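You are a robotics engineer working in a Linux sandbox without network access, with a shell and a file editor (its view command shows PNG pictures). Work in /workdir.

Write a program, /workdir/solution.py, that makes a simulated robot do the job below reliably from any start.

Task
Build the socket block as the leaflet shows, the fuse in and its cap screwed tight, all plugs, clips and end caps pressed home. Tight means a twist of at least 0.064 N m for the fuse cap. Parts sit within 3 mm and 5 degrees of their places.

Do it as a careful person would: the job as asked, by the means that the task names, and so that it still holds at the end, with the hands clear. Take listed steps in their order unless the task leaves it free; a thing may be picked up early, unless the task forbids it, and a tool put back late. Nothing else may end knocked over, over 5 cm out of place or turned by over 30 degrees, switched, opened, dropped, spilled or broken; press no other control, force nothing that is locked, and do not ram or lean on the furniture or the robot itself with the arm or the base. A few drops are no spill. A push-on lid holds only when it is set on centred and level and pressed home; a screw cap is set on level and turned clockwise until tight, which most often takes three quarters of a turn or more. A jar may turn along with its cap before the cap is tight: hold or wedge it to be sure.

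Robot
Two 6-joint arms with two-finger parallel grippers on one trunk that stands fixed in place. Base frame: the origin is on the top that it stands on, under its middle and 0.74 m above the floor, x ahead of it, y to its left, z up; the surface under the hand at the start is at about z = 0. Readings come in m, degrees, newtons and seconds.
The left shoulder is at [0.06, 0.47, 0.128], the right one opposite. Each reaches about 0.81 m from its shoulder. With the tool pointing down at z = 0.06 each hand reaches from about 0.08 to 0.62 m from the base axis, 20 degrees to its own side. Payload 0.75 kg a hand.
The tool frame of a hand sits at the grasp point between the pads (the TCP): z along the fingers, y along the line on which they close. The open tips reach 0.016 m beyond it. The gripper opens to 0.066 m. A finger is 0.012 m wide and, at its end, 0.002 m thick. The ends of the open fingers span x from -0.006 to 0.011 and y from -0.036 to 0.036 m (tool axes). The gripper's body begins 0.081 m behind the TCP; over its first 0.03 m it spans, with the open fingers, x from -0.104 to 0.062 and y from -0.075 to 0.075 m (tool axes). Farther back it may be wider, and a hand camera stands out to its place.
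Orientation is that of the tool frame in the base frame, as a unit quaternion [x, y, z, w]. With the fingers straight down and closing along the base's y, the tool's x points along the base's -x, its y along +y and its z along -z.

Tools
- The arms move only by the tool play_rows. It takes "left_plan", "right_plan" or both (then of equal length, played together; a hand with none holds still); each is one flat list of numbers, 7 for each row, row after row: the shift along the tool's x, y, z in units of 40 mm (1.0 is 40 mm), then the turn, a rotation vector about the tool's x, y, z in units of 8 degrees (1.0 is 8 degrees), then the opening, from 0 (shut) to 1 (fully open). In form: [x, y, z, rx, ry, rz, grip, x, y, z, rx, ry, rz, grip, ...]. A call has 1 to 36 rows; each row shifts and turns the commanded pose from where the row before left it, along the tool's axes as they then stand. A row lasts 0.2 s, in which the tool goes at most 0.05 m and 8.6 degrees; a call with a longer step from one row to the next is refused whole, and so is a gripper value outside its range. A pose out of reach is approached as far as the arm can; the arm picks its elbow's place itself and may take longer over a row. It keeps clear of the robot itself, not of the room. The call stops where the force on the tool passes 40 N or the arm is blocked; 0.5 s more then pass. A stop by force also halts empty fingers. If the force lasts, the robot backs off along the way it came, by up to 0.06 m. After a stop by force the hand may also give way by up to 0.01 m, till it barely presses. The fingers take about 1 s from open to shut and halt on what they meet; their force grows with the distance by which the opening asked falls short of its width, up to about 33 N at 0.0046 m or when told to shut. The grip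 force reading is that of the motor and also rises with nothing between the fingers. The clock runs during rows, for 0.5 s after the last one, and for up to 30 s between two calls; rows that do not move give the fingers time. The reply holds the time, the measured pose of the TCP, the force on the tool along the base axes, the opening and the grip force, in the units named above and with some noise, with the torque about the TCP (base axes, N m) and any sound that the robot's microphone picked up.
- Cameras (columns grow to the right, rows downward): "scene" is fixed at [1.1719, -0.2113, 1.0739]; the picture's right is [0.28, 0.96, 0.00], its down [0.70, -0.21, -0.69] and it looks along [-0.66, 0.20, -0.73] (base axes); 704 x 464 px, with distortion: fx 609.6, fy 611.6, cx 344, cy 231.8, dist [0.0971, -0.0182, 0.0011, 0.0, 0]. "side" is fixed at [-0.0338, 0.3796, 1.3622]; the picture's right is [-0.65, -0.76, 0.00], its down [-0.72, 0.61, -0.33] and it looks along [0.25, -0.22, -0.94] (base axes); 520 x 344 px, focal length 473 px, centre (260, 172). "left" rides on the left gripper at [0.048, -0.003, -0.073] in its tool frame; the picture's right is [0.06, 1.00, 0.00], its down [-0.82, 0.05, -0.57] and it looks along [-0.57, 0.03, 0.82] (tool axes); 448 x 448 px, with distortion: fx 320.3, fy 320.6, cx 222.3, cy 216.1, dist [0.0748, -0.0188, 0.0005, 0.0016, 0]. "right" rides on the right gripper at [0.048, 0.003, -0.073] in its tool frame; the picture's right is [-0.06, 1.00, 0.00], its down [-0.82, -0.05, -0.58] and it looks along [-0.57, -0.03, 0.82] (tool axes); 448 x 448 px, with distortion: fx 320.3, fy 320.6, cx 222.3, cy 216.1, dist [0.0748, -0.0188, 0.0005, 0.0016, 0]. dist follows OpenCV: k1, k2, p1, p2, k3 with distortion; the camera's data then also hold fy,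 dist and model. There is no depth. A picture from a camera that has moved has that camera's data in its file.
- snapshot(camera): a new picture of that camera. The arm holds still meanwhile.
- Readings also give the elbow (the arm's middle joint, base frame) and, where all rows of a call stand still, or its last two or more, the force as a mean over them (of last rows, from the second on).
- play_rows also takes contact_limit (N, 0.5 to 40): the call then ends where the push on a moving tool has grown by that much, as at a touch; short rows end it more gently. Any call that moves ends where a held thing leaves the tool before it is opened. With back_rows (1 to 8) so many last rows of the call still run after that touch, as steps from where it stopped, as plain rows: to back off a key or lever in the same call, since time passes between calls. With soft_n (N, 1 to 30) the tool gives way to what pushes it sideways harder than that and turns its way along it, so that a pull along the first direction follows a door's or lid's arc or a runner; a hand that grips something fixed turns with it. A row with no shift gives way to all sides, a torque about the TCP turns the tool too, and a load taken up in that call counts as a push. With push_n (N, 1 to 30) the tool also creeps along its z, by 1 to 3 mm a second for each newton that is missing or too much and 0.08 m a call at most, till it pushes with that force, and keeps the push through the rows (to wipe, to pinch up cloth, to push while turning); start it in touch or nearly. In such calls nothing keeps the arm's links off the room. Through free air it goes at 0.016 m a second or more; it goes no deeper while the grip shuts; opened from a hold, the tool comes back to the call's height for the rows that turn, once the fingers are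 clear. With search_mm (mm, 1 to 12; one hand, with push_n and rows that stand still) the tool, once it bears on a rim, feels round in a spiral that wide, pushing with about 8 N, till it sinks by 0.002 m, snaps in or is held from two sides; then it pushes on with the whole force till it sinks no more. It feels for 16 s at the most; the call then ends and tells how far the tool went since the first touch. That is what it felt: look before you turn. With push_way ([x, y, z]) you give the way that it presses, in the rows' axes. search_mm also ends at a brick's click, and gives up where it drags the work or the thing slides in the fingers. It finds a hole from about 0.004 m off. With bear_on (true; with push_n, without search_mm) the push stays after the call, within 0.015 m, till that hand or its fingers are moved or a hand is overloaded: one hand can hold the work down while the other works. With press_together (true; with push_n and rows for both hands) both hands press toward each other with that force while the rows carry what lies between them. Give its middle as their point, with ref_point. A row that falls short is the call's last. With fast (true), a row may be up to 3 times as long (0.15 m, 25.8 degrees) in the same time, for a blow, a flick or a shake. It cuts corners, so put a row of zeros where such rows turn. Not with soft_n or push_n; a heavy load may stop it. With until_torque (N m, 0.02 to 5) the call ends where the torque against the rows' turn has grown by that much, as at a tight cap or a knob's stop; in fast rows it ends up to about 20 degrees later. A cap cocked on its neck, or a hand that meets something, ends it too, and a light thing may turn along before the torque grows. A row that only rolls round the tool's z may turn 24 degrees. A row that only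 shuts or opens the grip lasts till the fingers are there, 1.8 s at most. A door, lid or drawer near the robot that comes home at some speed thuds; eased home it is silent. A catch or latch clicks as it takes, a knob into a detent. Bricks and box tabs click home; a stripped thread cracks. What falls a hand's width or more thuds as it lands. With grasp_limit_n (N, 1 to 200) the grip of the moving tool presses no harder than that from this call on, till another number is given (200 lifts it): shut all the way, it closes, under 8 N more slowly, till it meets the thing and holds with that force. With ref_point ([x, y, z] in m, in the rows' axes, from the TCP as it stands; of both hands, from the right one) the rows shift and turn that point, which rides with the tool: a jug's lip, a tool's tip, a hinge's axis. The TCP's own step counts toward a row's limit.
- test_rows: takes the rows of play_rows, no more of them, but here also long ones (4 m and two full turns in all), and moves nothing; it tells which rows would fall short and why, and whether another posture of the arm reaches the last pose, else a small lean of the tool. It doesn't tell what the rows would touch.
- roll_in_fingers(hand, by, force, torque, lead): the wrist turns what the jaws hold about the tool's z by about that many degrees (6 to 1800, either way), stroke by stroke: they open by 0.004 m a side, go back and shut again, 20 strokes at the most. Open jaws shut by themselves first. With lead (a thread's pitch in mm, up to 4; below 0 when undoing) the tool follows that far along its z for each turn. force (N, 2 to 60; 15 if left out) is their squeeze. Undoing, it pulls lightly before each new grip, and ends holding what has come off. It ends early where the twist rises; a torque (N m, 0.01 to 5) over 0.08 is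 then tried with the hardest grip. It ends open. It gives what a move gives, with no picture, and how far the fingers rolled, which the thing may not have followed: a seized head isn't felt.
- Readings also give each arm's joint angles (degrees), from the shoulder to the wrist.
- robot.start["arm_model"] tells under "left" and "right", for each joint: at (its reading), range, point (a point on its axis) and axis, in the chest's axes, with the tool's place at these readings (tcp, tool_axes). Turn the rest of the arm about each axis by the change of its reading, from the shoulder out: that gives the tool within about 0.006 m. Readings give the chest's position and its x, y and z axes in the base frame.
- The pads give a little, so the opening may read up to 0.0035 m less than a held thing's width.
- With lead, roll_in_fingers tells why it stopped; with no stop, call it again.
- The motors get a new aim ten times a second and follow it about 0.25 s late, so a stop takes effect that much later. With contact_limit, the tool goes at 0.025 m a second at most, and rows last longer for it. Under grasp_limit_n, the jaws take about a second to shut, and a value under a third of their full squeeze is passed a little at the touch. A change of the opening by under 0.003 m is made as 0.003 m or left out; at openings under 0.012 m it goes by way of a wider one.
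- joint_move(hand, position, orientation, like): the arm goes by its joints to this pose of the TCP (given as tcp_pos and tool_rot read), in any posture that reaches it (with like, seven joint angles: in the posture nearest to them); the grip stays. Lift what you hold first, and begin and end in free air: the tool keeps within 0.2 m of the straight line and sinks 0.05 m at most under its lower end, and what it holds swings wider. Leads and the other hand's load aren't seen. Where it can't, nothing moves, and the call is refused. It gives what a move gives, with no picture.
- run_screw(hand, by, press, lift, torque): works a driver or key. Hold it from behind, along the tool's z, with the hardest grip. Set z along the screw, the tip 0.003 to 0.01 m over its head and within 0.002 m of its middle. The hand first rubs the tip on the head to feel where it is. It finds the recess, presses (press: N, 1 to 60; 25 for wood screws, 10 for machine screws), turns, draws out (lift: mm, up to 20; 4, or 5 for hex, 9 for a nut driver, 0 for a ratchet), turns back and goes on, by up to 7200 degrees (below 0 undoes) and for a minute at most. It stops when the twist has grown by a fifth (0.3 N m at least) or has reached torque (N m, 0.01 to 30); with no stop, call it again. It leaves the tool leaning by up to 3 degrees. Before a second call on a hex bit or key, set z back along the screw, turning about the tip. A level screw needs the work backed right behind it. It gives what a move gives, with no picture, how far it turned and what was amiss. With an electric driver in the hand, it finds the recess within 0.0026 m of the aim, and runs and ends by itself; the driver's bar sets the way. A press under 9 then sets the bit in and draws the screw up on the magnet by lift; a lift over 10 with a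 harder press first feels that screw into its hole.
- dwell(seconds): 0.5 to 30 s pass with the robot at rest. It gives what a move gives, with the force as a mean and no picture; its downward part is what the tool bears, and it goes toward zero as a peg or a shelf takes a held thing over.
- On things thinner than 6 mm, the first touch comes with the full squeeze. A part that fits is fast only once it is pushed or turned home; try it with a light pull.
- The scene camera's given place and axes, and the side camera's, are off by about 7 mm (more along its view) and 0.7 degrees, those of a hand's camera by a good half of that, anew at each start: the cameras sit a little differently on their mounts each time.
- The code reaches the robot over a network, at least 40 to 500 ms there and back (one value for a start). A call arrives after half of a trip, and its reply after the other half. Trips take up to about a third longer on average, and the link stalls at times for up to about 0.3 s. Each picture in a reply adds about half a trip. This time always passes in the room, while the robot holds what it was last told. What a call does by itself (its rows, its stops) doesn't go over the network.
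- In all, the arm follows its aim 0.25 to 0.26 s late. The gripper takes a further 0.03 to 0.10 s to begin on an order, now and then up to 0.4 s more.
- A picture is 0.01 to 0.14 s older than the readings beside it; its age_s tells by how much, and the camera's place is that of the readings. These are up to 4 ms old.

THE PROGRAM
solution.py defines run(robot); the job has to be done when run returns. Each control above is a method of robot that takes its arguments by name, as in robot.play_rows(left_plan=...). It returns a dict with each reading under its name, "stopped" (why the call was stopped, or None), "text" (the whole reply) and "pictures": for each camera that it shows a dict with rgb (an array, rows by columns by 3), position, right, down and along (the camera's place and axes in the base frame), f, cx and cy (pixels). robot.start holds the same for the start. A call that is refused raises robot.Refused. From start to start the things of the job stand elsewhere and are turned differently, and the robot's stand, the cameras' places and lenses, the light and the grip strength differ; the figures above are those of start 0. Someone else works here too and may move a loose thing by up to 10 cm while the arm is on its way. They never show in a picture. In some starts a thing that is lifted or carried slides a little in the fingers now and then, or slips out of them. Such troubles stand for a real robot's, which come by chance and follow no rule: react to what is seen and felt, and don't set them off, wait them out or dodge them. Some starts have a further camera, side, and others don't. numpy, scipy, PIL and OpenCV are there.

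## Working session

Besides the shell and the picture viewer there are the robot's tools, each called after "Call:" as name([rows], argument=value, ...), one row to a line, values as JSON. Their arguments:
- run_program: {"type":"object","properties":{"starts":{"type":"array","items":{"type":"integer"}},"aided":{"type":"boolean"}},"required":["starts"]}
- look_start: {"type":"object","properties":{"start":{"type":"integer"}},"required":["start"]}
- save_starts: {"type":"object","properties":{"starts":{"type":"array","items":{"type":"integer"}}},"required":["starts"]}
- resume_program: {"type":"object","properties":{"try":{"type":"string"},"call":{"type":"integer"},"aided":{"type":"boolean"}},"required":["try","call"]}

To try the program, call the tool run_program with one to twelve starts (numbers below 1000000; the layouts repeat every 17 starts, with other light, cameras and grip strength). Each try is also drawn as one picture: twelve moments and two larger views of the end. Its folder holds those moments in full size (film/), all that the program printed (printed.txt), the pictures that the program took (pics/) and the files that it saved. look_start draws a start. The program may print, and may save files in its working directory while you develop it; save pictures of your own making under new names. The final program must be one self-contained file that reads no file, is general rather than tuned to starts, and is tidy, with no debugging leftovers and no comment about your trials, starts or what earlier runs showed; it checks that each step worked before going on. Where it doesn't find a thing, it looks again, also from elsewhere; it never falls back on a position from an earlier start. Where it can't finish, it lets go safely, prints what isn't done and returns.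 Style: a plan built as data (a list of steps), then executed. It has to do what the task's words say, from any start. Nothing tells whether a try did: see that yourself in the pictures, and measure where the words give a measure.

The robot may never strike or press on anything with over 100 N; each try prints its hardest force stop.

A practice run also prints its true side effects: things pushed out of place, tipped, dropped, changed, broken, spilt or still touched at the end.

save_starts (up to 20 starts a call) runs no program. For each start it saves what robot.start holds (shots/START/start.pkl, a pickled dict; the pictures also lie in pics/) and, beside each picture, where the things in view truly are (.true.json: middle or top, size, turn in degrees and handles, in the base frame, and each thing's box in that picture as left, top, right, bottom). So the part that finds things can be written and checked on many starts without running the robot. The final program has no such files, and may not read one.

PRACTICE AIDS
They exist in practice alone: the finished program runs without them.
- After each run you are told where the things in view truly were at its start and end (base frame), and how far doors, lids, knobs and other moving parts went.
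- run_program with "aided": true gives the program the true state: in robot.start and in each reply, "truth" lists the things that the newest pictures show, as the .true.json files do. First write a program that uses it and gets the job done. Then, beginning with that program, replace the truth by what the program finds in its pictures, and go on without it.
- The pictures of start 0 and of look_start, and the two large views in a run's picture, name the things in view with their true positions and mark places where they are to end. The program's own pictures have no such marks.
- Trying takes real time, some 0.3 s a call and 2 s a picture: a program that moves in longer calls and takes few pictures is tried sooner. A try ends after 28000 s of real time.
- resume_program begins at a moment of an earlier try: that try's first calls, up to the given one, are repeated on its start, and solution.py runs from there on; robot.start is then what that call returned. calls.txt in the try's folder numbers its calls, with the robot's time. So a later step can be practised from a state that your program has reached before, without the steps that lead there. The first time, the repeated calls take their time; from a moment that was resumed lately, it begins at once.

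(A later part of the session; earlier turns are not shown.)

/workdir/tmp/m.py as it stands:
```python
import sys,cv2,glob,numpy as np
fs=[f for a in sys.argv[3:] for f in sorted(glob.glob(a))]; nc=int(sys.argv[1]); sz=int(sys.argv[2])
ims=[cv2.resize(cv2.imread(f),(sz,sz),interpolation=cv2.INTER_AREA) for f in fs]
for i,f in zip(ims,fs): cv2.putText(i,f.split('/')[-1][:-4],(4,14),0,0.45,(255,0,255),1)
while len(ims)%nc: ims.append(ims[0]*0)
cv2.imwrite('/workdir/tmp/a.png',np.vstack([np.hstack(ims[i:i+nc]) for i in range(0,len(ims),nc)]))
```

Call:
run_program(starts=[29,30,31,32,33,34,35,36])

```text
start 29: the program ran to its end; ended at 2899 s after 1684 calls; force stops 3, the hardest at 40 N; side effects: none; picture: runs/027_start29/film.png
truly, at the start (base frame, m): switch module middle [0.491, 0.004, 0.033], turned 96.0 degrees; white outlet module middle [0.411, 0.33, 0.03], turned -118.0 degrees; grey outlet module middle [0.422, -0.07, 0.03], turned 164.0 degrees; red outlet module middle [0.47, 0.075, 0.03], turned -90.0 degrees; charger module middle [0.41, -0.206, 0.03], turned -50.0 degrees; data module middle [0.428, 0.202, 0.03], turned 173.0 degrees; fuse middle [0.375, -0.34, 0.028], turned -90.0 degrees; end cap middle [0.284, 0.332, 0.022], turned 75.0 degrees; end cap middle [0.524, 0.29, 0.019], turned 2.0 degrees; fuse cap middle [0.551, -0.275, 0.01], turned -99.0 degrees; cord clip middle [0.23, -0.394, 0.012], turned -90.0 degrees; cord clip middle [0.404, -0.312, 0.019], turned 129.0 degrees; outlet tester middle [0.188, 0.373, 0.019], turned -86.0 degrees; plug timer middle [0.343, 0.447, 0.03], turned 157.0 degrees; phone charger middle [0.417, 0.488, 0.017], turned 11.0 degrees; memory stick middle [0.24, -0.265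, 0.042], turned 0.0 degrees
truly, at the end (base frame, m): switch module middle [0.326, 0.164, 0.041], turned -90.0 degrees; white outlet module middle [0.326, 0.114, 0.038], turned -90.0 degrees; grey outlet module middle [0.326, 0.065, 0.038], turned -90.0 degrees; red outlet module middle [0.326, 0.015, 0.038], turned -90.0 degrees; charger module middle [0.326, -0.038, 0.038], turned -90.0 degrees; data module middle [0.327, -0.088, 0.038], turned -90.0 degrees; fuse middle [0.257, 0.142, 0.013], turned -29.0 degrees; end cap middle [0.326, 0.198, 0.031], turned 90.0 degrees; end cap middle [0.327, -0.122, 0.031], turned 90.0 degrees; fuse cap middle [0.326, 0.154, 0.068], turned -130.0 degrees; cord clip middle [0.373, 0.113, 0.025], turned 91.0 degrees; cord clip middle [0.374, -0.037, 0.025], turned 90.0 degrees; outlet tester middle [0.326, 0.115, 0.069], turned 0.0 degrees; plug timer middle [0.326, 0.065, 0.067], turned 0.0 degrees; phone charger middle [0.326, 0.015, 0.067], turned 0.0 degrees; memory stick middle [0.326, -0.026, 0.074], turned 0.0 degrees
The socket block is built.

start 30: the program ran to its end; ended at 3718 s after 2245 calls; force stops 2, the hardest at 40 N; side effects: none; picture: runs/027_start30/film.png
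truly, at the start (base frame, m): switch module middle [0.45, 0.049, 0.033], turned 20.0 degrees; white outlet module middle [0.496, 0.31, 0.03], turned -85.0 degrees; grey outlet module middle [0.497, -0.031, 0.03], turned 13.0 degrees; red outlet module middle [0.47, 0.125, 0.03], turned -90.0 degrees; charger module middle [0.429, -0.119, 0.03], turned 22.0 degrees; data module middle [0.47, 0.205, 0.03], turned -90.0 degrees; fuse middle [0.375, -0.29, 0.028], turned -90.0 degrees; end cap middle [0.218, 0.342, 0.021], turned -180.0 degrees; end cap middle [0.386, 0.303, 0.019], turned -105.0 degrees; fuse cap middle [0.474, -0.207, 0.02], turned 66.0 degrees; cord clip middle [0.278, -0.349, 0.009], turned -86.0 degrees; cord clip middle [0.346, -0.274, 0.019], turned 56.0 degrees; outlet tester middle [0.214, 0.408, 0.026], turned -10.0 degrees; plug timer middle [0.376, 0.392, 0.032], turned 7.0 degrees; phone charger middle [0.505, 0.393, 0.025], turned -166.0 degrees; memory stick middle [0.24, -0.215, 0.042], turned 0.0 degrees
truly, at the end (base frame, m): switch module middle [0.314, 0.212, 0.041], turned -90.0 degrees; white outlet module middle [0.314, 0.162, 0.038], turned -90.0 degrees; grey outlet module middle [0.314, 0.112, 0.038], turned -90.0 degrees; red outlet module middle [0.314, 0.062, 0.038], turned -90.0 degrees; charger module middle [0.314, 0.011, 0.038], turned -90.0 degrees; data module middle [0.314, -0.041, 0.038], turned -90.0 degrees; end cap middle [0.314, -0.075, 0.031], turned 90.0 degrees; end cap middle [0.314, 0.246, 0.031], turned 90.0 degrees; fuse cap middle [0.314, 0.202, 0.068], turned 16.0 degrees; cord clip middle [0.361, 0.161, 0.025], turned -89.0 degrees; cord clip middle [0.361, 0.011, 0.025], turned 90.0 degrees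; outlet tester middle [0.314, 0.162, 0.069], turned 0.0 degrees; plug timer middle [0.314, 0.112, 0.067], turned 0.0 degrees; phone charger middle [0.314, 0.062, 0.067], turned 0.0 degrees; memory stick middle [0.314, 0.023, 0.074], turned 0.0 degrees; card reader middle [0.313, -0.001, 0.071], turned 180.0 degrees
The socket block is built.

start 31: the program ran to its end; ended at 3505 s after 1864 calls; force stops 0; side effects: none; picture: runs/027_start31/film.png
truly, at the start (base frame, m): switch module middle [0.47, -0.005, 0.033], turned -90.0 degrees; white outlet module middle [0.494, 0.32, 0.03], turned -15.0 degrees; grey outlet module middle [0.45, -0.078, 0.03], turned -143.0 degrees; red outlet module middle [0.47, 0.075, 0.03], turned -90.0 degrees; charger module middle [0.47, -0.165, 0.03], turned -90.0 degrees; data module middle [0.47, 0.155, 0.03], turned -90.0 degrees; end cap middle [0.225, 0.347, 0.019], turned -161.0 degrees; end cap middle [0.458, 0.233, 0.019], turned -136.0 degrees; fuse cap middle [0.501, -0.273, 0.02], turned -167.0 degrees; cord clip middle [0.19, -0.25, 0.009], turned -8.0 degrees; cord clip middle [0.339, -0.298, 0.019], turned -88.0 degrees; outlet tester middle [0.142, 0.304, 0.016], turned 145.0 degrees; plug timer middle [0.424, 0.334, 0.03], turned -147.0 degrees; phone charger middle [0.321, 0.478, 0.018], turned 10.0 degrees; memory stick middle [0.24, -0.265, 0.042], turned 0.0 degrees; card reader middle [0.295, -0.265, 0.039], turned 0.0 degrees
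truly, at the end (base frame, m): switch module middle [0.315, 0.162, 0.041], turned -90.0 degrees; white outlet module middle [0.315, 0.112, 0.038], turned -90.0 degrees; grey outlet module middle [0.315, 0.063, 0.038], turned -90.0 degrees; red outlet module middle [0.315, 0.012, 0.038], turned -90.0 degrees; charger module middle [0.315, -0.038, 0.038], turned -90.0 degrees; data module middle [0.315, -0.09, 0.038], turned -90.0 degrees; end cap middle [0.315, -0.124, 0.031], turned 90.0 degrees; end cap middle [0.315, 0.196, 0.031], turned 90.0 degrees; fuse cap middle [0.315, 0.152, 0.068], turned 29.0 degrees; cord clip middle [0.362, -0.039, 0.025], turned -90.0 degrees; cord clip middle [0.362, 0.111, 0.025], turned 86.0 degrees; outlet tester middle [0.315, 0.113, 0.069], turned 0.0 degrees; plug timer middle [0.315, 0.063, 0.067], turned 0.0 degrees; phone charger middle [0.315, 0.013, 0.067], turned 0.0 degrees; memory stick middle [0.315, -0.026, 0.074], turned 180.0 degrees; card reader middle [0.315, -0.05, 0.071], turned -180.0 degrees
The socket block is built.

start 32: the program ran to its end; ended at 2885 s after 1520 calls; force stops 3, the hardest at 58 N; side effects: none; picture: runs/027_start32/film.png
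truly, at the start (base frame, m): switch module middle [0.47, -0.005, 0.033], turned -90.0 degrees; white outlet module middle [0.462, 0.266, 0.03], turned 111.0 degrees; grey outlet module middle [0.393, -0.181, 0.03], turned -174.0 degrees; red outlet module middle [0.47, 0.075, 0.03], turned -90.0 degrees; charger module middle [0.454, -0.099, 0.03], turned 66.0 degrees; data module middle [0.465, 0.17, 0.03], turned 129.0 degrees; fuse middle [0.375, -0.34, 0.028], turned -90.0 degrees; end cap middle [0.214, 0.323, 0.019], turned -144.0 degrees; end cap middle [0.333, 0.247, 0.019], turned 68.0 degrees; fuse cap middle [0.508, -0.258, 0.02], turned 114.0 degrees; cord clip middle [0.272, -0.365, 0.019], turned 177.0 degrees; cord clip middle [0.435, -0.33, 0.019], turned -87.0 degrees; outlet tester middle [0.255, 0.39, 0.044], turned 0.0 degrees; plug timer middle [0.478, 0.421, 0.03], turned 114.0 degrees; phone charger middle [0.347, 0.347, 0.025], turned 102.0 degrees; memory stick middle [0.24, -0.265, 0.042], turned 0.0 degrees
truly, at the end (base frame, m): switch module middle [0.314, 0.163, 0.041], turned -90.0 degrees; white outlet module middle [0.314, 0.113, 0.038], turned -90.0 degrees; grey outlet module middle [0.314, 0.063, 0.038], turned -91.0 degrees; red outlet module middle [0.314, 0.011, 0.038], turned -90.0 degrees; charger module middle [0.314, -0.039, 0.038], turned -90.0 degrees; data module middle [0.314, -0.09, 0.038], turned -90.0 degrees; end cap middle [0.314, -0.124, 0.031], turned 90.0 degrees; end cap middle [0.314, 0.196, 0.031], turned 90.0 degrees; fuse cap middle [0.314, 0.153, 0.068], turned -151.0 degrees; cord clip middle [0.361, -0.039, 0.025], turned -90.0 degrees; cord clip middle [0.361, 0.111, 0.025], turned 90.0 degrees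; outlet tester middle [0.314, 0.113, 0.069], turned 0.0 degrees; plug timer middle [0.314, 0.063, 0.068], turned -1.0 degrees; phone charger middle [0.314, 0.011, 0.067], turned 0.0 degrees; memory stick middle [0.314, -0.027, 0.074], turned 0.0 degrees; card reader middle [0.314, -0.051, 0.071], turned 0.0 degrees
The socket block is built.

start 33: the program ran to its end; ended at 2895 s after 1569 calls; force stops 1, the hardest at 40 N; side effects: none; picture: runs/027_start33/film.png
truly, at the start (base frame, m): switch module middle [0.47, -0.005, 0.033], turned -90.0 degrees; white outlet module middle [0.43, 0.474, 0.026], turned 157.0 degrees; grey outlet module middle [0.47, -0.085, 0.03], turned -90.0 degrees; red outlet module middle [0.499, 0.187, 0.03], turned 4.0 degrees; charger module middle [0.472, -0.207, 0.03], turned -70.0 degrees; data module middle [0.421, 0.155, 0.03], turned 24.0 degrees; fuse middle [0.375, -0.34, 0.028], turned -90.0 degrees; end cap middle [0.165, 0.303, 0.009], turned 16.0 degrees; end cap middle [0.532, 0.303, 0.017], turned 0.0 degrees; fuse cap middle [0.555, -0.261, 0.011], turned 92.0 degrees; cord clip middle [0.171, -0.267, 0.009], turned 117.0 degrees; cord clip middle [0.317, -0.368, 0.019], turned -13.0 degrees; outlet tester middle [0.252, 0.346, 0.026], turned -91.0 degrees; plug timer middle [0.383, 0.393, 0.042], turned 91.0 degrees; phone charger middle [0.428, 0.326, 0.025], turned -55.0 degrees; memory stick middle [0.24, -0.265, 0.042], turned 0.0 degrees
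truly, at the end (base frame, m): switch module middle [0.315, 0.163, 0.041], turned -90.0 degrees; white outlet module middle [0.314, 0.114, 0.038], turned -90.0 degrees; grey outlet module middle [0.314, 0.064, 0.038], turned -90.0 degrees; red outlet module middle [0.314, 0.014, 0.038], turned -90.0 degrees; charger module middle [0.314, -0.039, 0.038], turned -90.0 degrees; data module middle [0.314, -0.089, 0.038], turned -90.0 degrees; end cap middle [0.314, -0.123, 0.031], turned -90.0 degrees; end cap middle [0.315, 0.198, 0.031], turned -90.0 degrees; fuse cap middle [0.315, 0.153, 0.068], turned -45.0 degrees; cord clip middle [0.361, 0.112, 0.025], turned 90.0 degrees; cord clip middle [0.361, -0.038, 0.025], turned -90.0 degrees; outlet tester middle [0.314, 0.114, 0.069], turned 0.0 degrees; plug timer middle [0.314, 0.064, 0.067], turned 0.0 degrees; phone charger middle [0.314, 0.014, 0.067], turned 0.0 degrees; memory stick middle [0.314, -0.027, 0.074], turned -180.0 degrees; card reader middle [0.314, -0.051, 0.071], turned -1.0 degrees
The socket block is built.

start 34: the program ran to its end; ended at 3890 s after 2096 calls; force stops 0; side effects: none; picture: runs/027_start34/film.png
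truly, at the start (base frame, m): switch module middle [0.494, -0.008, 0.033], turned 65.0 degrees; white outlet module middle [0.466, 0.309, 0.03], turned -180.0 degrees; grey outlet module middle [0.428, -0.096, 0.03], turned 93.0 degrees; red outlet module middle [0.47, 0.075, 0.03], turned -90.0 degrees; charger module middle [0.463, -0.199, 0.03], turned -109.0 degrees; data module middle [0.47, 0.155, 0.03], turned -90.0 degrees; fuse middle [0.375, -0.34, 0.028], turned -90.0 degrees; end cap middle [0.142, 0.332, 0.009], turned 130.0 degrees; end cap middle [0.411, 0.308, 0.019], turned 10.0 degrees; fuse cap middle [0.518, -0.344, 0.02], turned 7.0 degrees; cord clip middle [0.181, -0.336, 0.009], turned 78.0 degrees; cord clip middle [0.371, -0.309, 0.019], turned 72.0 degrees; outlet tester middle [0.297, 0.376, 0.037], turned 179.0 degrees; plug timer middle [0.488, 0.391, 0.03], turned 14.0 degrees; phone charger middle [0.402, 0.43, 0.025], turned -86.0 degrees; memory stick middle [0.24, -0.265, 0.042], turned 0.0 degrees
truly, at the end (base frame, m): switch module middle [0.314, 0.164, 0.041], turned -90.0 degrees; white outlet module middle [0.314, 0.114, 0.038], turned -90.0 degrees; grey outlet module middle [0.314, 0.064, 0.038], turned -90.0 degrees; red outlet module middle [0.314, 0.014, 0.038], turned -90.0 degrees; charger module middle [0.314, -0.037, 0.038], turned -90.0 degrees; data module middle [0.314, -0.089, 0.038], turned -90.0 degrees; end cap middle [0.314, -0.123, 0.031], turned 90.0 degrees; end cap middle [0.314, 0.198, 0.031], turned -90.0 degrees; fuse cap middle [0.314, 0.154, 0.068], turned -154.0 degrees; cord clip middle [0.361, -0.037, 0.025], turned 89.0 degrees; cord clip middle [0.361, 0.113, 0.025], turned -90.0 degrees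; outlet tester middle [0.314, 0.114, 0.07], turned 0.0 degrees; plug timer middle [0.314, 0.064, 0.067], turned 0.0 degrees; phone charger middle [0.314, 0.014, 0.067], turned 0.0 degrees; memory stick middle [0.314, -0.025, 0.074], turned 1.0 degrees; card reader middle [0.314, -0.049, 0.071], turned 0.0 degrees
The socket block is built.

start 35: the program ran to its end; ended at 2896 s after 1665 calls; force stops 1, the hardest at 40 N; side effects: none; picture: runs/027_start35/film.png
truly, at the start (base frame, m): switch module middle [0.471, -0.047, 0.033], turned 99.0 degrees; white outlet module middle [0.485, 0.313, 0.03], turned -178.0 degrees; grey outlet module middle [0.484, -0.167, 0.03], turned -25.0 degrees; red outlet module middle [0.47, 0.075, 0.03], turned -90.0 degrees; charger module middle [0.408, -0.218, 0.03], turned 12.0 degrees; data module middle [0.443, 0.157, 0.03], turned -116.0 degrees; fuse middle [0.375, -0.34, 0.028], turned -90.0 degrees; end cap middle [0.174, 0.323, 0.013], turned 154.0 degrees; end cap middle [0.364, 0.248, 0.019], turned -111.0 degrees; fuse cap middle [0.479, -0.327, 0.02], turned -59.0 degrees; cord clip middle [0.177, -0.383, 0.009], turned 128.0 degrees; cord clip middle [0.372, -0.311, 0.019], turned -59.0 degrees; outlet tester middle [0.283, 0.349, 0.026], turned -78.0 degrees; plug timer middle [0.386, 0.36, 0.03], turned -13.0 degrees; phone charger middle [0.479, 0.443, 0.025], turned -69.0 degrees; memory stick middle [0.24, -0.265, 0.042], turned 0.0 degrees
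truly, at the end (base frame, m): switch module middle [0.313, 0.162, 0.041], turned -90.0 degrees; white outlet module middle [0.313, 0.113, 0.038], turned -90.0 degrees; grey outlet module middle [0.313, 0.063, 0.038], turned -90.0 degrees; red outlet module middle [0.313, 0.013, 0.038], turned -90.0 degrees; charger module middle [0.314, -0.039, 0.038], turned -90.0 degrees; data module middle [0.313, -0.09, 0.038], turned -90.0 degrees; end cap middle [0.313, -0.124, 0.031], turned -90.0 degrees; end cap middle [0.313, 0.196, 0.031], turned 90.0 degrees; fuse cap middle [0.313, 0.152, 0.068], turned 77.0 degrees; cord clip middle [0.36, -0.039, 0.025], turned 91.0 degrees; cord clip middle [0.361, 0.111, 0.025], turned 90.0 degrees; outlet tester middle [0.313, 0.113, 0.07], turned 0.0 degrees; plug timer middle [0.313, 0.063, 0.067], turned 0.0 degrees; phone charger middle [0.313, 0.013, 0.067], turned 0.0 degrees; memory stick middle [0.313, -0.027, 0.074], turned 180.0 degrees; card reader middle [0.314, -0.051, 0.071], turned 180.0 degrees
The socket block is built.

start 36: the program ran to its end; ended at 3455 s after 1853 calls; force stops 6, the hardest at 43 N; side effects: none; picture: runs/027_start36/film.png
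truly, at the start (base frame, m): switch module middle [0.422, 0.114, 0.033], turned 99.0 degrees; white outlet module middle [0.541, 0.372, 0.027], turned 135.0 degrees; grey outlet module middle [0.442, -0.091, 0.03], turned 96.0 degrees; red outlet module middle [0.476, -0.19, 0.03], turned 115.0 degrees; charger module middle [0.392, -0.186, 0.03], turned -176.0 degrees; data module middle [0.489, 0.185, 0.03], turned -179.0 degrees; end cap middle [0.188, 0.328, 0.012], turned -175.0 degrees; end cap middle [0.508, 0.291, 0.019], turned 19.0 degrees; fuse cap middle [0.495, -0.268, 0.02], turned 96.0 degrees; cord clip middle [0.187, -0.391, 0.009], turned 92.0 degrees; cord clip middle [0.321, -0.376, 0.019], turned -159.0 degrees; outlet tester middle [0.301, 0.328, 0.026], turned 18.0 degrees; plug timer middle [0.418, 0.258, 0.03], turned -106.0 degrees; phone charger middle [0.371, 0.475, 0.02], turned 85.0 degrees; memory stick middle [0.24, -0.265, 0.042], turned 0.0 degrees; card reader middle [0.295, -0.265, 0.039], turned 0.0 degrees
truly, at the end (base frame, m): switch module middle [0.314, 0.162, 0.041], turned -90.0 degrees; white outlet module middle [0.314, 0.112, 0.038], turned -90.0 degrees; grey outlet module middle [0.314, 0.062, 0.038], turned -90.0 degrees; red outlet module middle [0.314, 0.011, 0.038], turned -90.0 degrees; charger module middle [0.313, -0.04, 0.038], turned -90.0 degrees; data module middle [0.314, -0.09, 0.038], turned -90.0 degrees; end cap middle [0.314, -0.124, 0.031], turned -90.0 degrees; end cap middle [0.314, 0.196, 0.03], turned 90.0 degrees; fuse cap middle [0.314, 0.152, 0.068], turned 54.0 degrees; cord clip middle [0.361, -0.039, 0.025], turned -90.0 degrees; cord clip middle [0.361, 0.111, 0.025], turned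 90.0 degrees; outlet tester middle [0.314, 0.112, 0.069], turned 0.0 degrees; plug timer middle [0.314, 0.062, 0.067], turned 0.0 degrees; phone charger middle [0.314, 0.012, 0.067], turned 0.0 degrees; memory stick middle [0.313, -0.027, 0.074], turned 0.0 degrees; card reader middle [0.313, -0.052, 0.071], turned -180.0 degrees
The socket block is built.
```

```bash
cd /workdir; for s in 29 30 31 32 33 34 35 36; do echo "#### $s"; grep "TROUBLE\|FAILED\|STOPPED\|BLOCKED\|ADRIFT\|MEND\|end;\|missing \['\|recapture\|dislodge\|tamp" runs/027_start$s/log.txt | cut -c1-150; done
```

```text
#### 29
[241] TROUBLE Trouble('the white outlet is no longer where it was') 
[702] TROUBLE Trouble('the fuse finds no way into its place') 
[869] STOPPED right stopped in row 19 (right hand): the force on the tool passed its limit at 40 N (the readings are from after the stop); the command
[870] STOPPED right right hand out of reach, approached as far as the arm can
[871] STOPPED right right hand out of reach, approached as far as the arm can
[871]   BLOCKED right [ -0.85 -14.01 -54.95  87.91 -11.01   1.68] [3.1, 7.3, -1.4]
[872] STOPPED right right hand out of reach, approached as far as the arm can
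[873] STOPPED right right hand out of reach, approached as far as the arm can
[874] STOPPED right right hand out of reach, approached as far as the arm can
[875] STOPPED right right hand out of reach, approached as far as the arm can
[877] STOPPED right right hand out of reach, approached as far as the arm can
[878] STOPPED right stopped (right hand): the force on the tool passed its limit at 40 N (the readings are from after the stop); the commanded pose is
[882] recapture <cam 0.82/473 ok 1.3> [-9.96 -1.44  0.07  0.01  0.02 -0.01]
[1208] STOPPED left stopped in row 1 (left hand): the held thing left the tool; the commanded pose is now the measured one
[1210] TROUBLE Trouble('the left hand did not get the outlet tester') 
[1216] STOPPED right stopped in row 9 (right hand): the arm was blocked (hand on something outside); the commanded pose is now the measured one
[1217] STOPPED right stopped in row 4 (right hand): the arm was blocked (hand on something outside); the commanded pose is now the measured one
[1218]   BLOCKED right [-11.2   -9.64 -65.7   -7.52   4.3    0.14] [-15.1, -24.8, 23.5]
[1223] STOPPED right stopped in row 1 (right hand): the force on the tool passed its limit at 40 N (the readings are from after the stop); the command
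[1224] STOPPED right right hand out of reach, approached as far as the arm can
[1684] end; robot time 2898.8 cpu 158
#### 30
[73]   BLOCKED left [-0.24  0.94 -2.5   0.01  0.04  0.15] [-0.8, 2.1, 0.9]
[413] TROUBLE Trouble("the white outlet does not go under the rail's lips") 
[716] TROUBLE Trouble("the red outlet does not go under the rail's lips") 
[806] TROUBLE Trouble("the red outlet does not go under the rail's lips") 
[1070] dislodge end cap 13.938298 left
[1455] TROUBLE Trouble('the left hand did not get the clip') 
[1681] TROUBLE Trouble('the outlet tester is no longer where it was') 
[1875] TROUBLE Trouble('the right hand did not get the phone charger') 
[1976]   BLOCKED right [-0.34 -1.24 -4.44 -0.31  0.27 -0.29] [-6.5, -13.1, -2.4]
[1977] TROUBLE Trouble('the purple stick finds no way into its place') 
[2080] tamp pink stick right [ 0.89 -0.79  0.96 -0.09 -0.14 -0.32]
[2088] STOPPED right stopped in row 3 (right hand): the force on the tool passed its limit at 40 N (the readings are from after the stop); the command
[2175] STOPPED right stopped in row 4 (right hand): the force on the tool passed its limit at 40 N (the readings are from after the stop); the command
[2245] end; robot time 3717.9 cpu 208
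#### 31
[57] TROUBLE Trouble('the end cap is no longer where it was') 
[627] TROUBLE Trouble("the charger module does not go under the rail's lips") 
[725] TROUBLE Trouble("the charger module does not go under the rail's lips") 
[1223] TROUBLE Trouble('the clip is not in its place') 
[1250] tamp clip left [-0.61  0.7  -0.08 -0.1   0.05 -0.16]
[1468] TROUBLE Trouble('the left arm does not reach') 
[1864] end; robot time 3504.9 cpu 149
#### 32
[142] TROUBLE Trouble('the right hand did not get the switch module') 
[155]   BLOCKED right [ 1.9   2.26  4.3   0.41 -0.56 -0.19] [-18.0, -18.0, -3.8]
[157] TROUBLE Trouble('the right hand did not get the switch module') 
[573] STOPPED left stopped in row 3 (left hand): the force on the tool passed its limit at 58 N (the readings are from after the stop); the commanded 
[574] STOPPED left stopped in row 1 (left hand): the force on the tool passed its limit at 45 N (the readings are from after the stop); the commanded 
[575] STOPPED left stopped in row 1 (left hand): the force on the tool passed its limit at 40 N (the readings are from after the stop); the commanded 
[575]   BLOCKED left [  2.06   3.04 -10.49   0.91   0.47  -0.35] [-3.7, 1.1, 4.8]
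[577] TROUBLE Trouble('the left hand did not get the end cap') 
[894] TROUBLE Trouble('the clip does not go in') 
[933] TROUBLE Trouble('the clip is not in its place') 
[1245]   BLOCKED left [-0.09 -0.2  -2.92  0.08  0.23  0.28] [-11.1, 4.1, 21.2]
[1520] end; robot time 2885.1 cpu 144
#### 33
[296] TROUBLE Trouble('the white outlet is no longer where it was') 
[303] TROUBLE Trouble('the white outlet is no longer where it was') 
[311] TROUBLE Trouble('the white outlet is no longer where it was') 
[609]   BLOCKED left [-0.55  1.55 -2.85  0.4   0.12  0.14] [2.7, -6.7, 2.2]
[1199] tamp outlet tester left [ 1.02  0.76  0.95  0.16 -0.26 -0.05]
[1207] STOPPED left stopped in row 6 (left hand): the force on the tool passed its limit at 40 N (the readings are from after the stop); the commanded
[1569] end; robot time 2895.0 cpu 146
#### 34
[727] TROUBLE Trouble("the data module does not go under the rail's lips") 
[808] TROUBLE Trouble("the data module does not go under the rail's lips") 
[889] TROUBLE Trouble("the data module does not go under the rail's lips") 
[977] TROUBLE Trouble("the data module does not go under the rail's lips") 
[1482] TROUBLE Trouble('the clip is not in its place') 
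[2096] end; robot time 3890.1 cpu 197
#### 35
[366]   BLOCKED left [-0.93  1.8  -3.13  0.12  0.18  0.12] [-4.1, 4.3, -4.6]
[368] TROUBLE Trouble('the left hand did not get the red outlet') 
[453] STOPPED right stopped in row 7 (right hand): the held thing left the tool; the commanded pose is now the measured one
[453] TROUBLE Slip('the charger module slipped out of the right hand') 
[1065] tamp clip right [-0.35 -0.3  -0.94 -0.17  0.1   0.01]
[1332] TROUBLE Trouble('the right hand did not get the phone charger') 
[1343]   BLOCKED right [-9.98  4.32 -1.79 -0.48 -0.01  1.21] [2.0, -17.0, 4.1]
[1345] TROUBLE Trouble('the right hand did not get the phone charger') 
[1348] TROUBLE Trouble('the right arm does not reach') 
[1649] tamp white stick right [ 0.35  0.67  0.54  0.19 -0.2  -0.08]
[1657] STOPPED right stopped in row 10 (right hand): the force on the tool passed its limit at 40 N (the readings are from after the stop); the comman
[1665] end; robot time 2895.8 cpu 152
#### 36
[937] TROUBLE Trouble('the clip does not go in') 
[1510] tamp white stick right [-0.03  0.23  1.26  0.33 -0.11  0.46]
[1525] MEND end cap {'snap': 11, 'pop': 1}
[1529] TROUBLE Trouble('no hand can press the end cap home') 
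[1533] TROUBLE Trouble('no hand can press the end cap home') 
[1537] TROUBLE Trouble('no hand can press the end cap home') 
[1541] TROUBLE Trouble('no hand can press the end cap home') 
[1546] TROUBLE Trouble('the end cap does not go home') 
[1585] MEND end cap {'snap': 12, 'pop': 2}
[1600] tamp end cap left [ 0.28 -0.3   4.22 -0.49 -0.2  -0.07]
[1606] STOPPED left stopped in row 10 (left hand): the force on the tool passed its limit at 41 N (the readings are from after the stop); the commande
[1613] MEND white stick {'snap': 12, 'pop': 2}
[1625] tamp white stick right [-0.4  -0.22  0.88  0.17 -0.07 -0.05]
[1633] STOPPED right stopped in row 5 (right hand): the force on the tool passed its limit at 43 N (the readings are from after the stop); the command
[1640] MEND teal stick {'snap': 12, 'pop': 2}
[1650] tamp teal stick right [ 0.23  0.33  0.69 -0.1  -0.12 -0.21]
[1665] MEND pink stick {'snap': 12, 'pop': 2}
[1675] tamp pink stick right [-0.15 -0.31  0.77 -0.09 -0.42 -0.22]
[1690] MEND purple stick {'snap': 12, 'pop': 2}
[1701] tamp purple stick right [ 0.18  0.72  1.89  0.26 -0.28  0.1 ]
[1715] MEND phone charger {'snap': 12, 'pop': 2}
[1731] tamp phone charger left [-0.64 -0.37  2.48 -0.55 -0.19 -0.11]
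[1739] STOPPED left stopped in row 3 (left hand): the force on the tool passed its limit at 40 N (the readings are from after the stop); the commanded
[1746] MEND plug timer {'snap': 12, 'pop': 2}
[1756] tamp plug timer left [ 0.42 -1.03  0.86 -0.14 -0.13  0.02]
[1764] STOPPED left stopped in row 5 (left hand): the force on the tool passed its limit at 40 N (the readings are from after the stop); the commanded
[1771] MEND outlet tester {'snap': 12, 'pop': 2}
[1783] tamp outlet tester left [ 0.58 -0.12  2.08 -0.08 -0.11 -0.07]
[1791] STOPPED left stopped in row 10 (left hand): the force on the tool passed its limit at 40 N (the readings are from after the stop); the commande
[1798] MEND clip {'snap': 12, 'pop': 2}
[1810] tamp clip right [-0.42 -0.2   1.25  0.12 -0.    0.04]
[1818] STOPPED right stopped in row 9 (right hand): the force on the tool passed its limit at 40 N (the readings are from after the stop); the command
[1825] MEND clip {'snap': 12, 'pop': 2}
[1837] tamp clip left [-0.47 -0.05  1.23 -0.14 -0.25 -0.05]
[1853] end; robot time 3454.7 cpu 154
```

```bash
cd /workdir && cat tmp/s.sh; W=170 tmp/s.sh 027_start29 8 9 | cut -c1-190 | head -120
```

```text
#!/bin/bash
# s.sh RUN : key lines ; s.sh RUN a b : all lines between calls a and b
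f=/workdir/runs/$1/log.txt
if [ -z "$2" ]; then grep -aE "TROUBLE|FAILED|RESULT|STOPPED|Error|end;" $f | sed -E 's/ +/ /g; s/\[ /[/g' | cut -c1-${W:-130}
else awk -v a=$2 -v b=$3 '{n=substr($1,2)+0; if ($1 ~ /^\[[0-9]+\]$/) on=(n>=a && n<=b); if (on) print}' $f | grep -av "^\[[0-9]*\] saved" | sed -E 's/ +/ /g; s/\[ /[/g; s/\[(-?[0-9]+, )+-?[0-9]+\] //' | cut -c1-${W:-170}; fi
```

```bash
cd /workdir && grep "=== step" runs/027_start29/log.txt | tr '\n' ' ' | cut -c1-900; echo; W=170 tmp/s.sh 027_start29 600 790 | grep -v "hover\|feel"
```

```text
[0] === step -1 kit t 0.0 [51] === step 0 end cap t 83.0 [120] === step 1 switch module t 230.9 [210] === step 2 white outlet t 375.4 [311] === step 3 grey outlet t 543.5 [370] === step 4 red outlet t 643.2 [439] === step 5 charger module t 754.3 [477] === step 6 data module t 820.1 [538] === step 7 end cap t 916.5 [590] === step 8 fuse t 1009.0 [809] === step 9 fuse cap t 1266.4 [1029] === step 10 clip t 1674.7 [1085] === step 11 clip t 1777.4 [1158] === step 12 outlet tester t 1906.5 [1287] === step 13 plug timer t 2166.3 [1376] === step 14 phone charger t 2334.4 [1459] === step 15 purple stick t 2494.8 [1507] === step 16 pink stick t 2585.9 [1549] === step 17 teal stick t 2667.1 [1624] === step 18 white stick t 2801.8 

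[600] confirm fuse [0.06 0.07 -1.28 1.34 -2.68 -0.1 ] <fill 0.40 edges 0.80/23 q 2.00 lead 99>
[600] plan fuse 9.7 [('pick', 'right', 3), ('pass', 'right', 53), ('fit', 'left', 0)]
[602] before grasp fuse [0.73 0.17 0.1 -0.15 0.16 -0.02] <fill 0.40 edges 0.83/14 q 2.06 lead 0> <cam 0.96/183 ok 1.6>
[607] at grasp fuse [-0.72 -0.63 0.41 0.04 0.14 -0.43] sweep 7.0 width 20.2
[608] closed 5.0 of 6.0 [-0.32 0.37 0.22 0.16 0.03 -0.43]
[610] inspect 1 fuse [0.97 -0.11 0.21 0.03 0.19 -0. ] share 0.96 of 11 lead 99 width 5.0 <cam 0.95/177 ok 1.3>
[610] plan fuse 8.3 [('pass', 'right', 49), ('fit', 'left', 0)]
[613] inspect 1 fuse [1.01 0.08 0.39 -0.04 -0.01 0. ] share 0.79 of 11 lead 99 width 5.0 <cam 0.00/0 UNTRUSTED 0.0>
[615] hand over fuse [0.37 1.25 -0.77 -0.21 -0.08 -0.02] share 0.87 of 18 <cam 0.76/165 ok 0.6> [0.66, 0.87, 0.87, 0.51, 0.75]
[620] at grasp fuse [0.47 0.53 -1.13 0.34 0.08 0.21] sweep 4.5 width 15.4
[621] closed 5.0 of 6.0 [0.22 -0.05 -0.85 0.06 0.09 0.49]
[625] inspect 1 fuse [0.35 0.01 0.33 -0.01 -0.36 -0. ] share 0.91 of 13 lead 99 width 5.0 <cam 0.79/140 ok 1.0>
[625] plan fuse 1.4 [('fit', 'left', 0)]
[630] inspect 2 fuse [0.52 -0.05 0.06 -0.02 -0.54 0. ] share 0.89 of 29 lead 99 width 5.0 <cam 0.89/257 ok 1.7> <cam 0.95/315 ok 1.1>
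[630] measure switch module [-0.27 0.47 -0.14 -0.11 0.18 -0.08] edges 0.89/278 at [-0.25 126.87 37.96] -90.0 rail [-1.08 0.72 0.01]
[702] TROUBLE Trouble('the fuse finds no way into its place') 
[703] plan fuse 1.7 [('fit', 'left', 1)]
[709] inspect 2 fuse [0.02 0.28 -0.22 -0.09 0.37 -0. ] share 0.87 of 28 lead 99 width 5.0 <cam 0.88/251 ok 1.5> <cam 0.90/254 ok 0.9>
[709] measure switch module [-0.06 0.15 0.08 0.52 -0.1 0.11] edges 0.88/273 at [-0.37 127. 38.04] -89.8 rail [-1.08 0.73 -0.02]
```

```bash
cd /workdir && W=130 tmp/s.sh 027_start29 630 735 | grep "hover\|feel\|sink" | cut -c1-100 | head -90
```

```text
[633] hover [0. 0.] [-0.1 0.14 1.88 -0.07 -0.09 -0.24]
[634] feel 0 [-0.42 0.32 0.69 0. 0.01 0.28] [-1.1, 2.5, 6.7]
[635] feel 1 [-0.32 0.32 0.69 0. 0.01 0.27] [-1.4, 1.6, 8.5]
[636] feel 2 [-0.32 0.22 0.59 0. 0.01 0.28] [0.2, -0.1, 10.8]
[637] feel 3 [0.1 -0.17 0.47 -0.21 -0.13 0.34] [4.2, -4.4, 14.4]
[640] hover [-0.2 0.4] [-0.2 -0.06 2.28 -0.07 -0.09 -0.24]
[641] feel 0 [0.1 0.33 0.26 -0.11 -0.19 0.18] [3.0, -2.5, 11.9]
[642] feel 1 [0.09 0.32 0.28 -0.16 -0.03 0.18] [-0.3, -0.6, 10.5]
[643] feel 2 [0.31 0.13 0.16 -0.27 -0.23 0.19] [3.4, -3.0, 14.3]
[644] feel 3 [0.41 0.02 0.16 -0.37 -0.17 0.19] [-1.1, 3.4, 7.7]
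[649] hover [-0.6 0.2] [-0.01 0.05 1.87 0.04 -0.15 0.17]
[650] feel 0 [-0.09 -0.18 0.38 -0.17 -0.03 -0.49] [1.4, -1.8, 4.8]
[651] feel 1 [-0.09 -0.18 0.18 -0.17 -0.03 -0.49] [1.1, -2.9, 8.1]
[652] feel 2 [-0.09 -0.17 0.17 -0.22 -0.13 -0.23] [-1.2, 0.9, 7.1]
[653] feel 3 [-0.1 -0.28 0.18 -0.16 -0.03 -0.07] [-0.7, 1.1, 9.0]
[654] hover [-0.6 0.6] [-0.92 0.52 1.3 0.05 0.11 -0.08]
[655] feel 0 [-0.5 0.42 0.58 -0.16 -0.03 -0.07] [3.3, -4.0, 11.5]
[656] feel 1 [-0.4 0.42 0.58 -0.16 -0.03 -0.07] [-1.5, 4.8, 6.6]
[657] feel 2 [-0.4 0.32 0.57 -0.22 -0.13 -0.07] [1.9, -0.3, 9.8]
[658] feel 3 [-0.4 0.32 0.57 -0.22 -0.13 -0.07] [1.5, 0.9, 11.4]
[661] hover [0.4 1. ] [0.89 1.12 1.57 -0.17 -0.03 0.02]
[662] feel 0 [0.5 0.91 0.17 -0.16 -0.04 0.03] [-1.8, 2.4, 7.3]
[663] feel 1 [0.5 0.81 0.07 -0.16 -0.04 0.03] [-1.1, 2.2, 7.1]
[664] feel 2 [0.6 0.81 0.07 -0.16 -0.04 0.03] [2.0, -2.5, 12.6]
[665] feel 3 [1.01 0.31 0.06 -0.38 -0.18 0.03] [-1.7, 2.3, 9.7]
[668] hover [-1. -0.4] [-1.01 -0.66 2.1 -0.15 -0.03 0.17]
[669] feel 0 [-0.8 -0.77 0.4 -0.01 0.01 -0.24] [1.3, -1.3, 10.7]
[670] feel 1 [-0.8 -0.97 0.3 -0. 0.01 -0.24] [4.5, -6.3, 9.9]
[671] feel 2 [-0.79 -0.97 0.29 -0.16 -0.03 -0.23] [3.6, -4.8, 8.0]
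[672] feel 3 [-0.69 -0.97 0.28 -0.22 -0.13 -0.13] [3.8, -3.5, 15.1]
[676] hover [-0.4 1. ] [-0.52 0.94 1.68 0.1 -0.05 0.17]
[677] feel 0 [-0.1 -0.28 0.48 -0.16 -0.03 -0.13] [1.4, -1.6, 9.0]
[678] feel 1 [0.01 -0.38 0.48 -0.32 -0.07 -0.07] [6.8, -9.0, 6.1]
[679] feel 2 [0.01 -0.28 0.38 -0.32 -0.07 0.03] [1.4, -1.9, 5.8]
[680] feel 3 [-0.09 -0.28 0.38 -0.32 -0.07 0.03] [4.5, -4.9, 8.8]
[682] hover [-0.2 1.2] [-0.51 1.13 1.58 0.09 -0.05 -0.08]
[683] feel 0 [-0.81 1.22 0.28 -0.01 0.01 -0.07] [1.4, -4.0, 9.6]
[684] feel 1 [-0.71 1.22 0.28 -0.01 0.01 -0.07] [-0.4, 0.9, 10.8]
[685] feel 2 [-0.5 0.91 0.28 -0.16 -0.03 -0.07] [-0.3, 1.8, 9.5]
[686] feel 3 [-0.5 0.91 0.18 -0.16 -0.03 -0.07] [0.0, 1.4, 9.8]
[691] hover [0.8 -1. ] [0.91 -1.35 1.97 -0.27 -0.23 0.18]
[692] feel 0 [0.79 -1.07 0.09 0. 0.01 0.18] [1.2, -0.9, 6.6]
[693] feel 1 [0.89 -0.97 -0.01 -0. 0.01 0.18] [1.4, -1.3, 8.8]
[694] feel 2 [0.89 -0.97 -0.11 0. 0.01 0.18] [3.6, -3.8, 11.4]
[695] feel 3 [1.2 -1.17 -0.32 -0.06 -0.09 0.18] [4.9, -5.1, 13.7]
[697] hover [0.4 1.2] [0.18 1.43 2.38 -0.01 0.01 0.17]
[698] feel 0 [0.48 1.61 0.08 0.15 0.05 -0.14] [0.7, -1.5, 8.2]
[699] feel 1 [0.58 1.5 0.08 0.05 0.11 -0.08] [1.2, -1.6, 8.3]
[700] feel 2 [0.58 1.41 0.08 0.05 0.11 -0.08] [2.8, -5.6, 11.5]
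[701] feel 3 [0.69 1.21 -0.03 -0.01 0.01 -0.07] [4.7, -6.2, 13.2]
[714] hover [0. 0.] [0.22 0.11 1.61 0.06 -0.06 0.01]
[715] feel 0 [-0.16 -0.5 0.61 -0.19 -0.04 0.01] [3.3, -3.9, 11.4]
[716] feel 1 [0.04 -0.6 0.6 -0.25 -0.14 0.02] [0.4, -1.5, 11.5]
[717] feel 2 [0.15 -0.7 0.5 -0.41 -0.18 0.02] [4.3, -5.5, 14.4]
[718] feel 3 [-0.06 -0.41 0.61 -0.19 -0.04 0.01] [-4.1, 5.8, 3.0]
[724] hover [0. 0.4] [0.23 -0. 1.21 -0.2 -0.04 0.01]
[725] feel 0 [-0.08 0.79 0.51 -0.03 -0. 0.27] [5.0, -5.3, 14.7]
[726] feel 1 [0.13 0.49 0.5 -0.19 -0.05 0.11] [1.9, -1.3, 12.1]
[727] feel 2 [0.14 0.4 0.49 -0.15 -0.2 0.02] [0.3, -0.8, 10.0]
[728] feel 3 [0.03 0.31 0.49 -0.05 -0.26 0.11] [-3.3, 5.3, 5.4]
[732] hover [0.6 0. ] [0.62 0.01 1.71 0.06 -0.06 0.1 ]
[733] feel 0 [0.95 -1.01 0.41 -0.36 -0.09 -0.3 ] [1.5, -4.1, 11.7]
[734] feel 1 [1.05 -0.9 0.39 -0.41 -0.19 -0.04] [0.3, 1.5, 6.6]
[735] feel 2 [1.05 -0.7 0.3 -0.25 -0.15 -0.04] [-3.7, 4.7, 5.3]
```

```bash
cd /workdir && W=150 tmp/s.sh 027_start29 736 900 | grep -v "twist" | grep -v "feel [12] " | cut -c1-150 | tail -62; ls runs/027_start29/v0[678]*
```

```text
[775] hover [-0.8 -1. ] [-0.67 -0.89 1.53 -0.03 0. 0.01]
[776] feel 0 [-0.74 -2. -0.29 -0.4 -0.18 -0.04] [3.2, -3.7, 12.0]
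[779] feel 3 [-0.75 -1.89 -0.29 -0.3 -0.24 0.02] [-0.5, 0.1, 9.7]
[782] hover [1. 0.8] [0.71 1.09 2.13 0.07 0.2 -0. ]
[783] feel 0 [1.65 -0.32 -0.3 -0.36 -0.09 0.02] [0.8, -3.7, 9.7]
[786] feel 3 [1.66 -0.5 -0.63 -0.37 -0.34 0.02] [5.1, -7.7, 15.9]
[788] hover [0.2 1.2] [0.43 1.01 1.89 -0.16 -0.2 0.01]
[789] feel 0 [-0.18 1.47 -1.89 0.12 0.03 0.02] [1.3, 0.3, 4.0]
[791] sink 1 [3.38 -4.81 8.97 -1.43 -1.32 0.04]
[792] sink 2 [1.74 -3.57 4.22 -0.83 -0.75 -0.05]
[793] sink 3 [1.13 -3.1 2.94 -0.81 -0.49 -0.05]
[794] HEARD pop
[794] sink 4 [0.82 -2.91 1.16 -0.6 -0.35 -0.05]
[795] HEARD snap
[802] measure switch module [0.18 -0.36 -0.24 -0.42 -0.01 0.04] edges 0.83/277 at [-0.62 126.61 37.79] -89.8 rail [-0.58 0.76 0.01]
[806] measure fuse [-0.32 -3.67 0.62 0.37 -0.21 -0. ] edges 0.58/22 at [-0.92 112.7 58.43] 30.2 rail [-0.49 0.83 0.05]
[809] measure fuse [0.51 -0.32 -7.32 0.16 0.26 -0. ] edges 0.62/23 at [-0.22 116.05 50.49] 30.2 rail [-0.24 0.83 0.11]
[809] RESULT fuse True [0.51 -0.32 -7.32 0.16 0.26 -0. ]
[809] === step 9 fuse cap t 1266.4
[813] measure switch module [0.13 -0.01 0.08 -0. -0.01 -0.08] edges 0.80/281 at [-0.52 126.62 37.88] -89.9 rail [-0.35 0.74 0.1 ]
[818] confirm fuse cap [0.12 -0.3 0.21 5.69 15.75 -179.17] <fill 0.60 edges 0.84/96 q 2.27 lead 8>
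[820] confirm fuse cap [0.05 -0.27 0.31 0.19 -0.39 -0.08] <fill 0.56 edges 0.88/115 q 2.31 lead 2>
[823] confirm fuse cap [0.07 -0.21 0.35 -0.79 -0.24 -0.14] <fill 0.61 edges 0.87/143 q 2.36 lead 1>
[823] plan fuse cap 9.8 [('pick', 'right', 22), ('pass', 'right', 42), ('fit', 'left', 0)]
[825] before grasp fuse cap [-0.24 -0.27 -0.13 0.01 0.07 0.17] <fill 0.43 edges 0.91/70 q 2.25 lead 0> <cam 0.98/37 ok 0.4>
[828] at grasp fuse cap [-0.28 -0.28 -0.53 0.04 0.01 0.02] sweep 7.0 width 35.0
[829] closed 19.4 of 20.9 [-1.08 -1.06 -0.14 -0.05 0.24 0.04]
[831] inspect 1 fuse cap [0.04 -0.15 0.5 0.07 0.21 0.2 ] share 0.90 of 85 lead 20 width 19.4 <cam 0.98/4 UNTRUSTED 1.0>
[831] plan fuse cap inf []
[833] inspect 1 fuse cap [0.04 -0.12 0.53 0.08 0.05 0.25] share 0.95 of 84 lead 20 width 19.4 <cam 0.72/67 ok 1.1>
[836] lowered fuse cap [-0.22 0.17 -1.06 0.11 -0.05 0.12]
[847] wide look fuse cap <fill 0.42 edges 0.90/69 q 2.22 lead 7>
[851] confirm fuse cap [0.09 0.05 0.01 -60.78 169.42 0. ] <fill 0.48 edges 0.89/86 q 2.26 lead 3>
[853] confirm fuse cap [0.02 -0.08 0.02 -61.28 169.24 -0. ] <fill 0.45 edges 0.86/123 q 2.18 lead 0>
[855] confirm fuse cap [0.12 -0.09 0.03 -60.99 169.34 -0. ] <fill 0.47 edges 0.85/172 q 2.17 lead 2>
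[855] plan fuse cap 8.3 [('pick', 'right', 0), ('pass', 'right', 40), ('fit', 'left', 0)]
[858] before grasp fuse cap [-0.23 0.2 0.18 0.15 -0.38 0.46] <fill 0.51 edges 0.88/53 q 2.27 lead 0> <cam 0.92/41 ok 0.7>
[863] at grasp fuse cap [-0.38 0.38 0.01 0.23 -0.01 0. ] sweep 7.0 width 34.4
[864] closed 19.4 of 20.9 [-0.78 0.28 -0.68 0.18 0.22 0.03]
[866] inspect 1 fuse cap [-1.69 -0.02 0.21 0. 1.56 -0. ] share 0.96 of 50 lead 2 width 19.4 <cam 0.79/41 ok 0.3>
[866] plan fuse cap inf []
[868] inspect 1 fuse cap [0.35 0.15 -2.39 0.01 -179.89 0.01] share 0.60 of 87 lead 8 width 19.4 <cam 0.75/183 ok 1.1>
[869] STOPPED right stopped in row 19 (right hand): the force on the tool passed its limit at 40 N (the readings are from after the stop); the command
[870] STOPPED right right hand out of reach, approached as far as the arm can
[871] STOPPED right right hand out of reach, approached as far as the arm can
[871] BLOCKED right [-0.85 -14.01 -54.95 87.91 -11.01 1.68] [3.1, 7.3, -1.4]
[872] STOPPED right right hand out of reach, approached as far as the arm can
[873] STOPPED right right hand out of reach, approached as far as the arm can
[874] STOPPED right right hand out of reach, approached as far as the arm can
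[875] STOPPED right right hand out of reach, approached as far as the arm can
[875] lowered fuse cap [0.64 13.41 57.35 -88.09 11.03 -1.6 ]
[877] STOPPED right right hand out of reach, approached as far as the arm can
[878] STOPPED right stopped (right hand): the force on the tool passed its limit at 40 N (the readings are from after the stop); the commanded pose is
[882] recapture <cam 0.82/473 ok 1.3> [-9.96 -1.44 0.07 0.01 0.02 -0.01]
[886] wide look fuse cap <fill 0.23 edges 0.93/98 q 2.09 lead 20>
[890] confirm fuse cap [-0.12 -0.07 0.6 -0.27 0.02 0.45] <fill 0.23 edges 0.93/109 q 2.10 lead 20>
[890] plan fuse cap 7.5 [('pick', 'right', 0), ('pass', 'right', 52), ('fit', 'left', 0)]
[894] before grasp fuse cap [-0.31 0. -0.42 0.05 -0.1 0.04] <fill 0.26 edges 0.90/76 q 2.06 lead 0> <cam 0.60/110 ok 0.4>
[897] at grasp fuse cap [-0.45 -0.04 0.62 -0.08 0.13 0.01] sweep 7.0 width 34.6
[898] closed 19.7 of 20.9 [-0.34 -0.03 1.25 0.15 0.24 0.01]
[900] inspect 1 fuse cap [-0.62 -0.03 1.03 -0.01 0.41 0. ] share 0.96 of 76 lead 20 width 19.7 <cam 0.92/34 ok 0.8>
[900] plan fuse cap 7.3 [('pass', 'right', 120), ('fit', 'left', 0)]
runs/027_start29/v0600_5_confirm.jpg
runs/027_start29/v0600_6_confirm.jpg
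runs/027_start29/v0602_7_before.jpg
runs/027_start29/v0610_8_inspect.jpg
runs/027_start29/v0613_9_inspect.jpg
runs/027_start29/v0615_0_pass.jpg
runs/027_start29/v0625_1_inspect.jpg
runs/027_start29/v0630_2_inspect.jpg
runs/027_start29/v0630_3_inspect.jpg
runs/027_start29/v0630_4_measure.jpg
runs/027_start29/v0630_5_measure.jpg
runs/027_start29/v0709_6_inspect.jpg
runs/027_start29/v0709_7_inspect.jpg
runs/027_start29/v0709_8_measure.jpg
runs/027_start29/v0709_9_measure.jpg
runs/027_start29/v0802_0_measure.jpg
runs/027_start29/v0802_1_measure.jpg
runs/027_start29/v0806_2_measure.jpg
runs/027_start29/v0806_3_measure.jpg
runs/027_start29/v0809_4_measure.jpg
runs/027_start29/v0809_5_measure.jpg
runs/027_start29/v0809_6_measure.jpg
runs/027_start29/v0813_7_measure.jpg
runs/027_start29/v0813_8_measure.jpg
runs/027_start29/v0823_0_confirm.jpg
runs/027_start29/v0823_1_confirm.jpg
runs/027_start29/v0823_2_confirm.jpg
runs/027_start29/v0823_9_confirm.jpg
runs/027_start29/v0825_3_before.jpg
runs/027_start29/v0831_4_inspect.jpg
runs/027_start29/v0833_5_inspect.jpg
runs/027_start29/v0855_6_confirm.jpg
runs/027_start29/v0855_7_confirm.jpg
runs/027_start29/v0855_8_confirm.jpg
runs/027_start29/v0855_9_confirm.jpg
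runs/027_start29/v0858_0_before.jpg
runs/027_start29/v0866_1_inspect.jpg
runs/027_start29/v0868_2_inspect.jpg
runs/027_start29/v0890_3_confirm.jpg
runs/027_start29/v0890_4_confirm.jpg
runs/027_start29/v0894_5_before.jpg
```

```bash
cd /workdir && R=runs/027_start29; python3 tmp/m.py 3 520 $R/v0709_6* $R/v0709_7* $R/v0709_9* $R/v0802_1* $R/v0809_4* $R/v0809_6*
```

```text
(no output)
```

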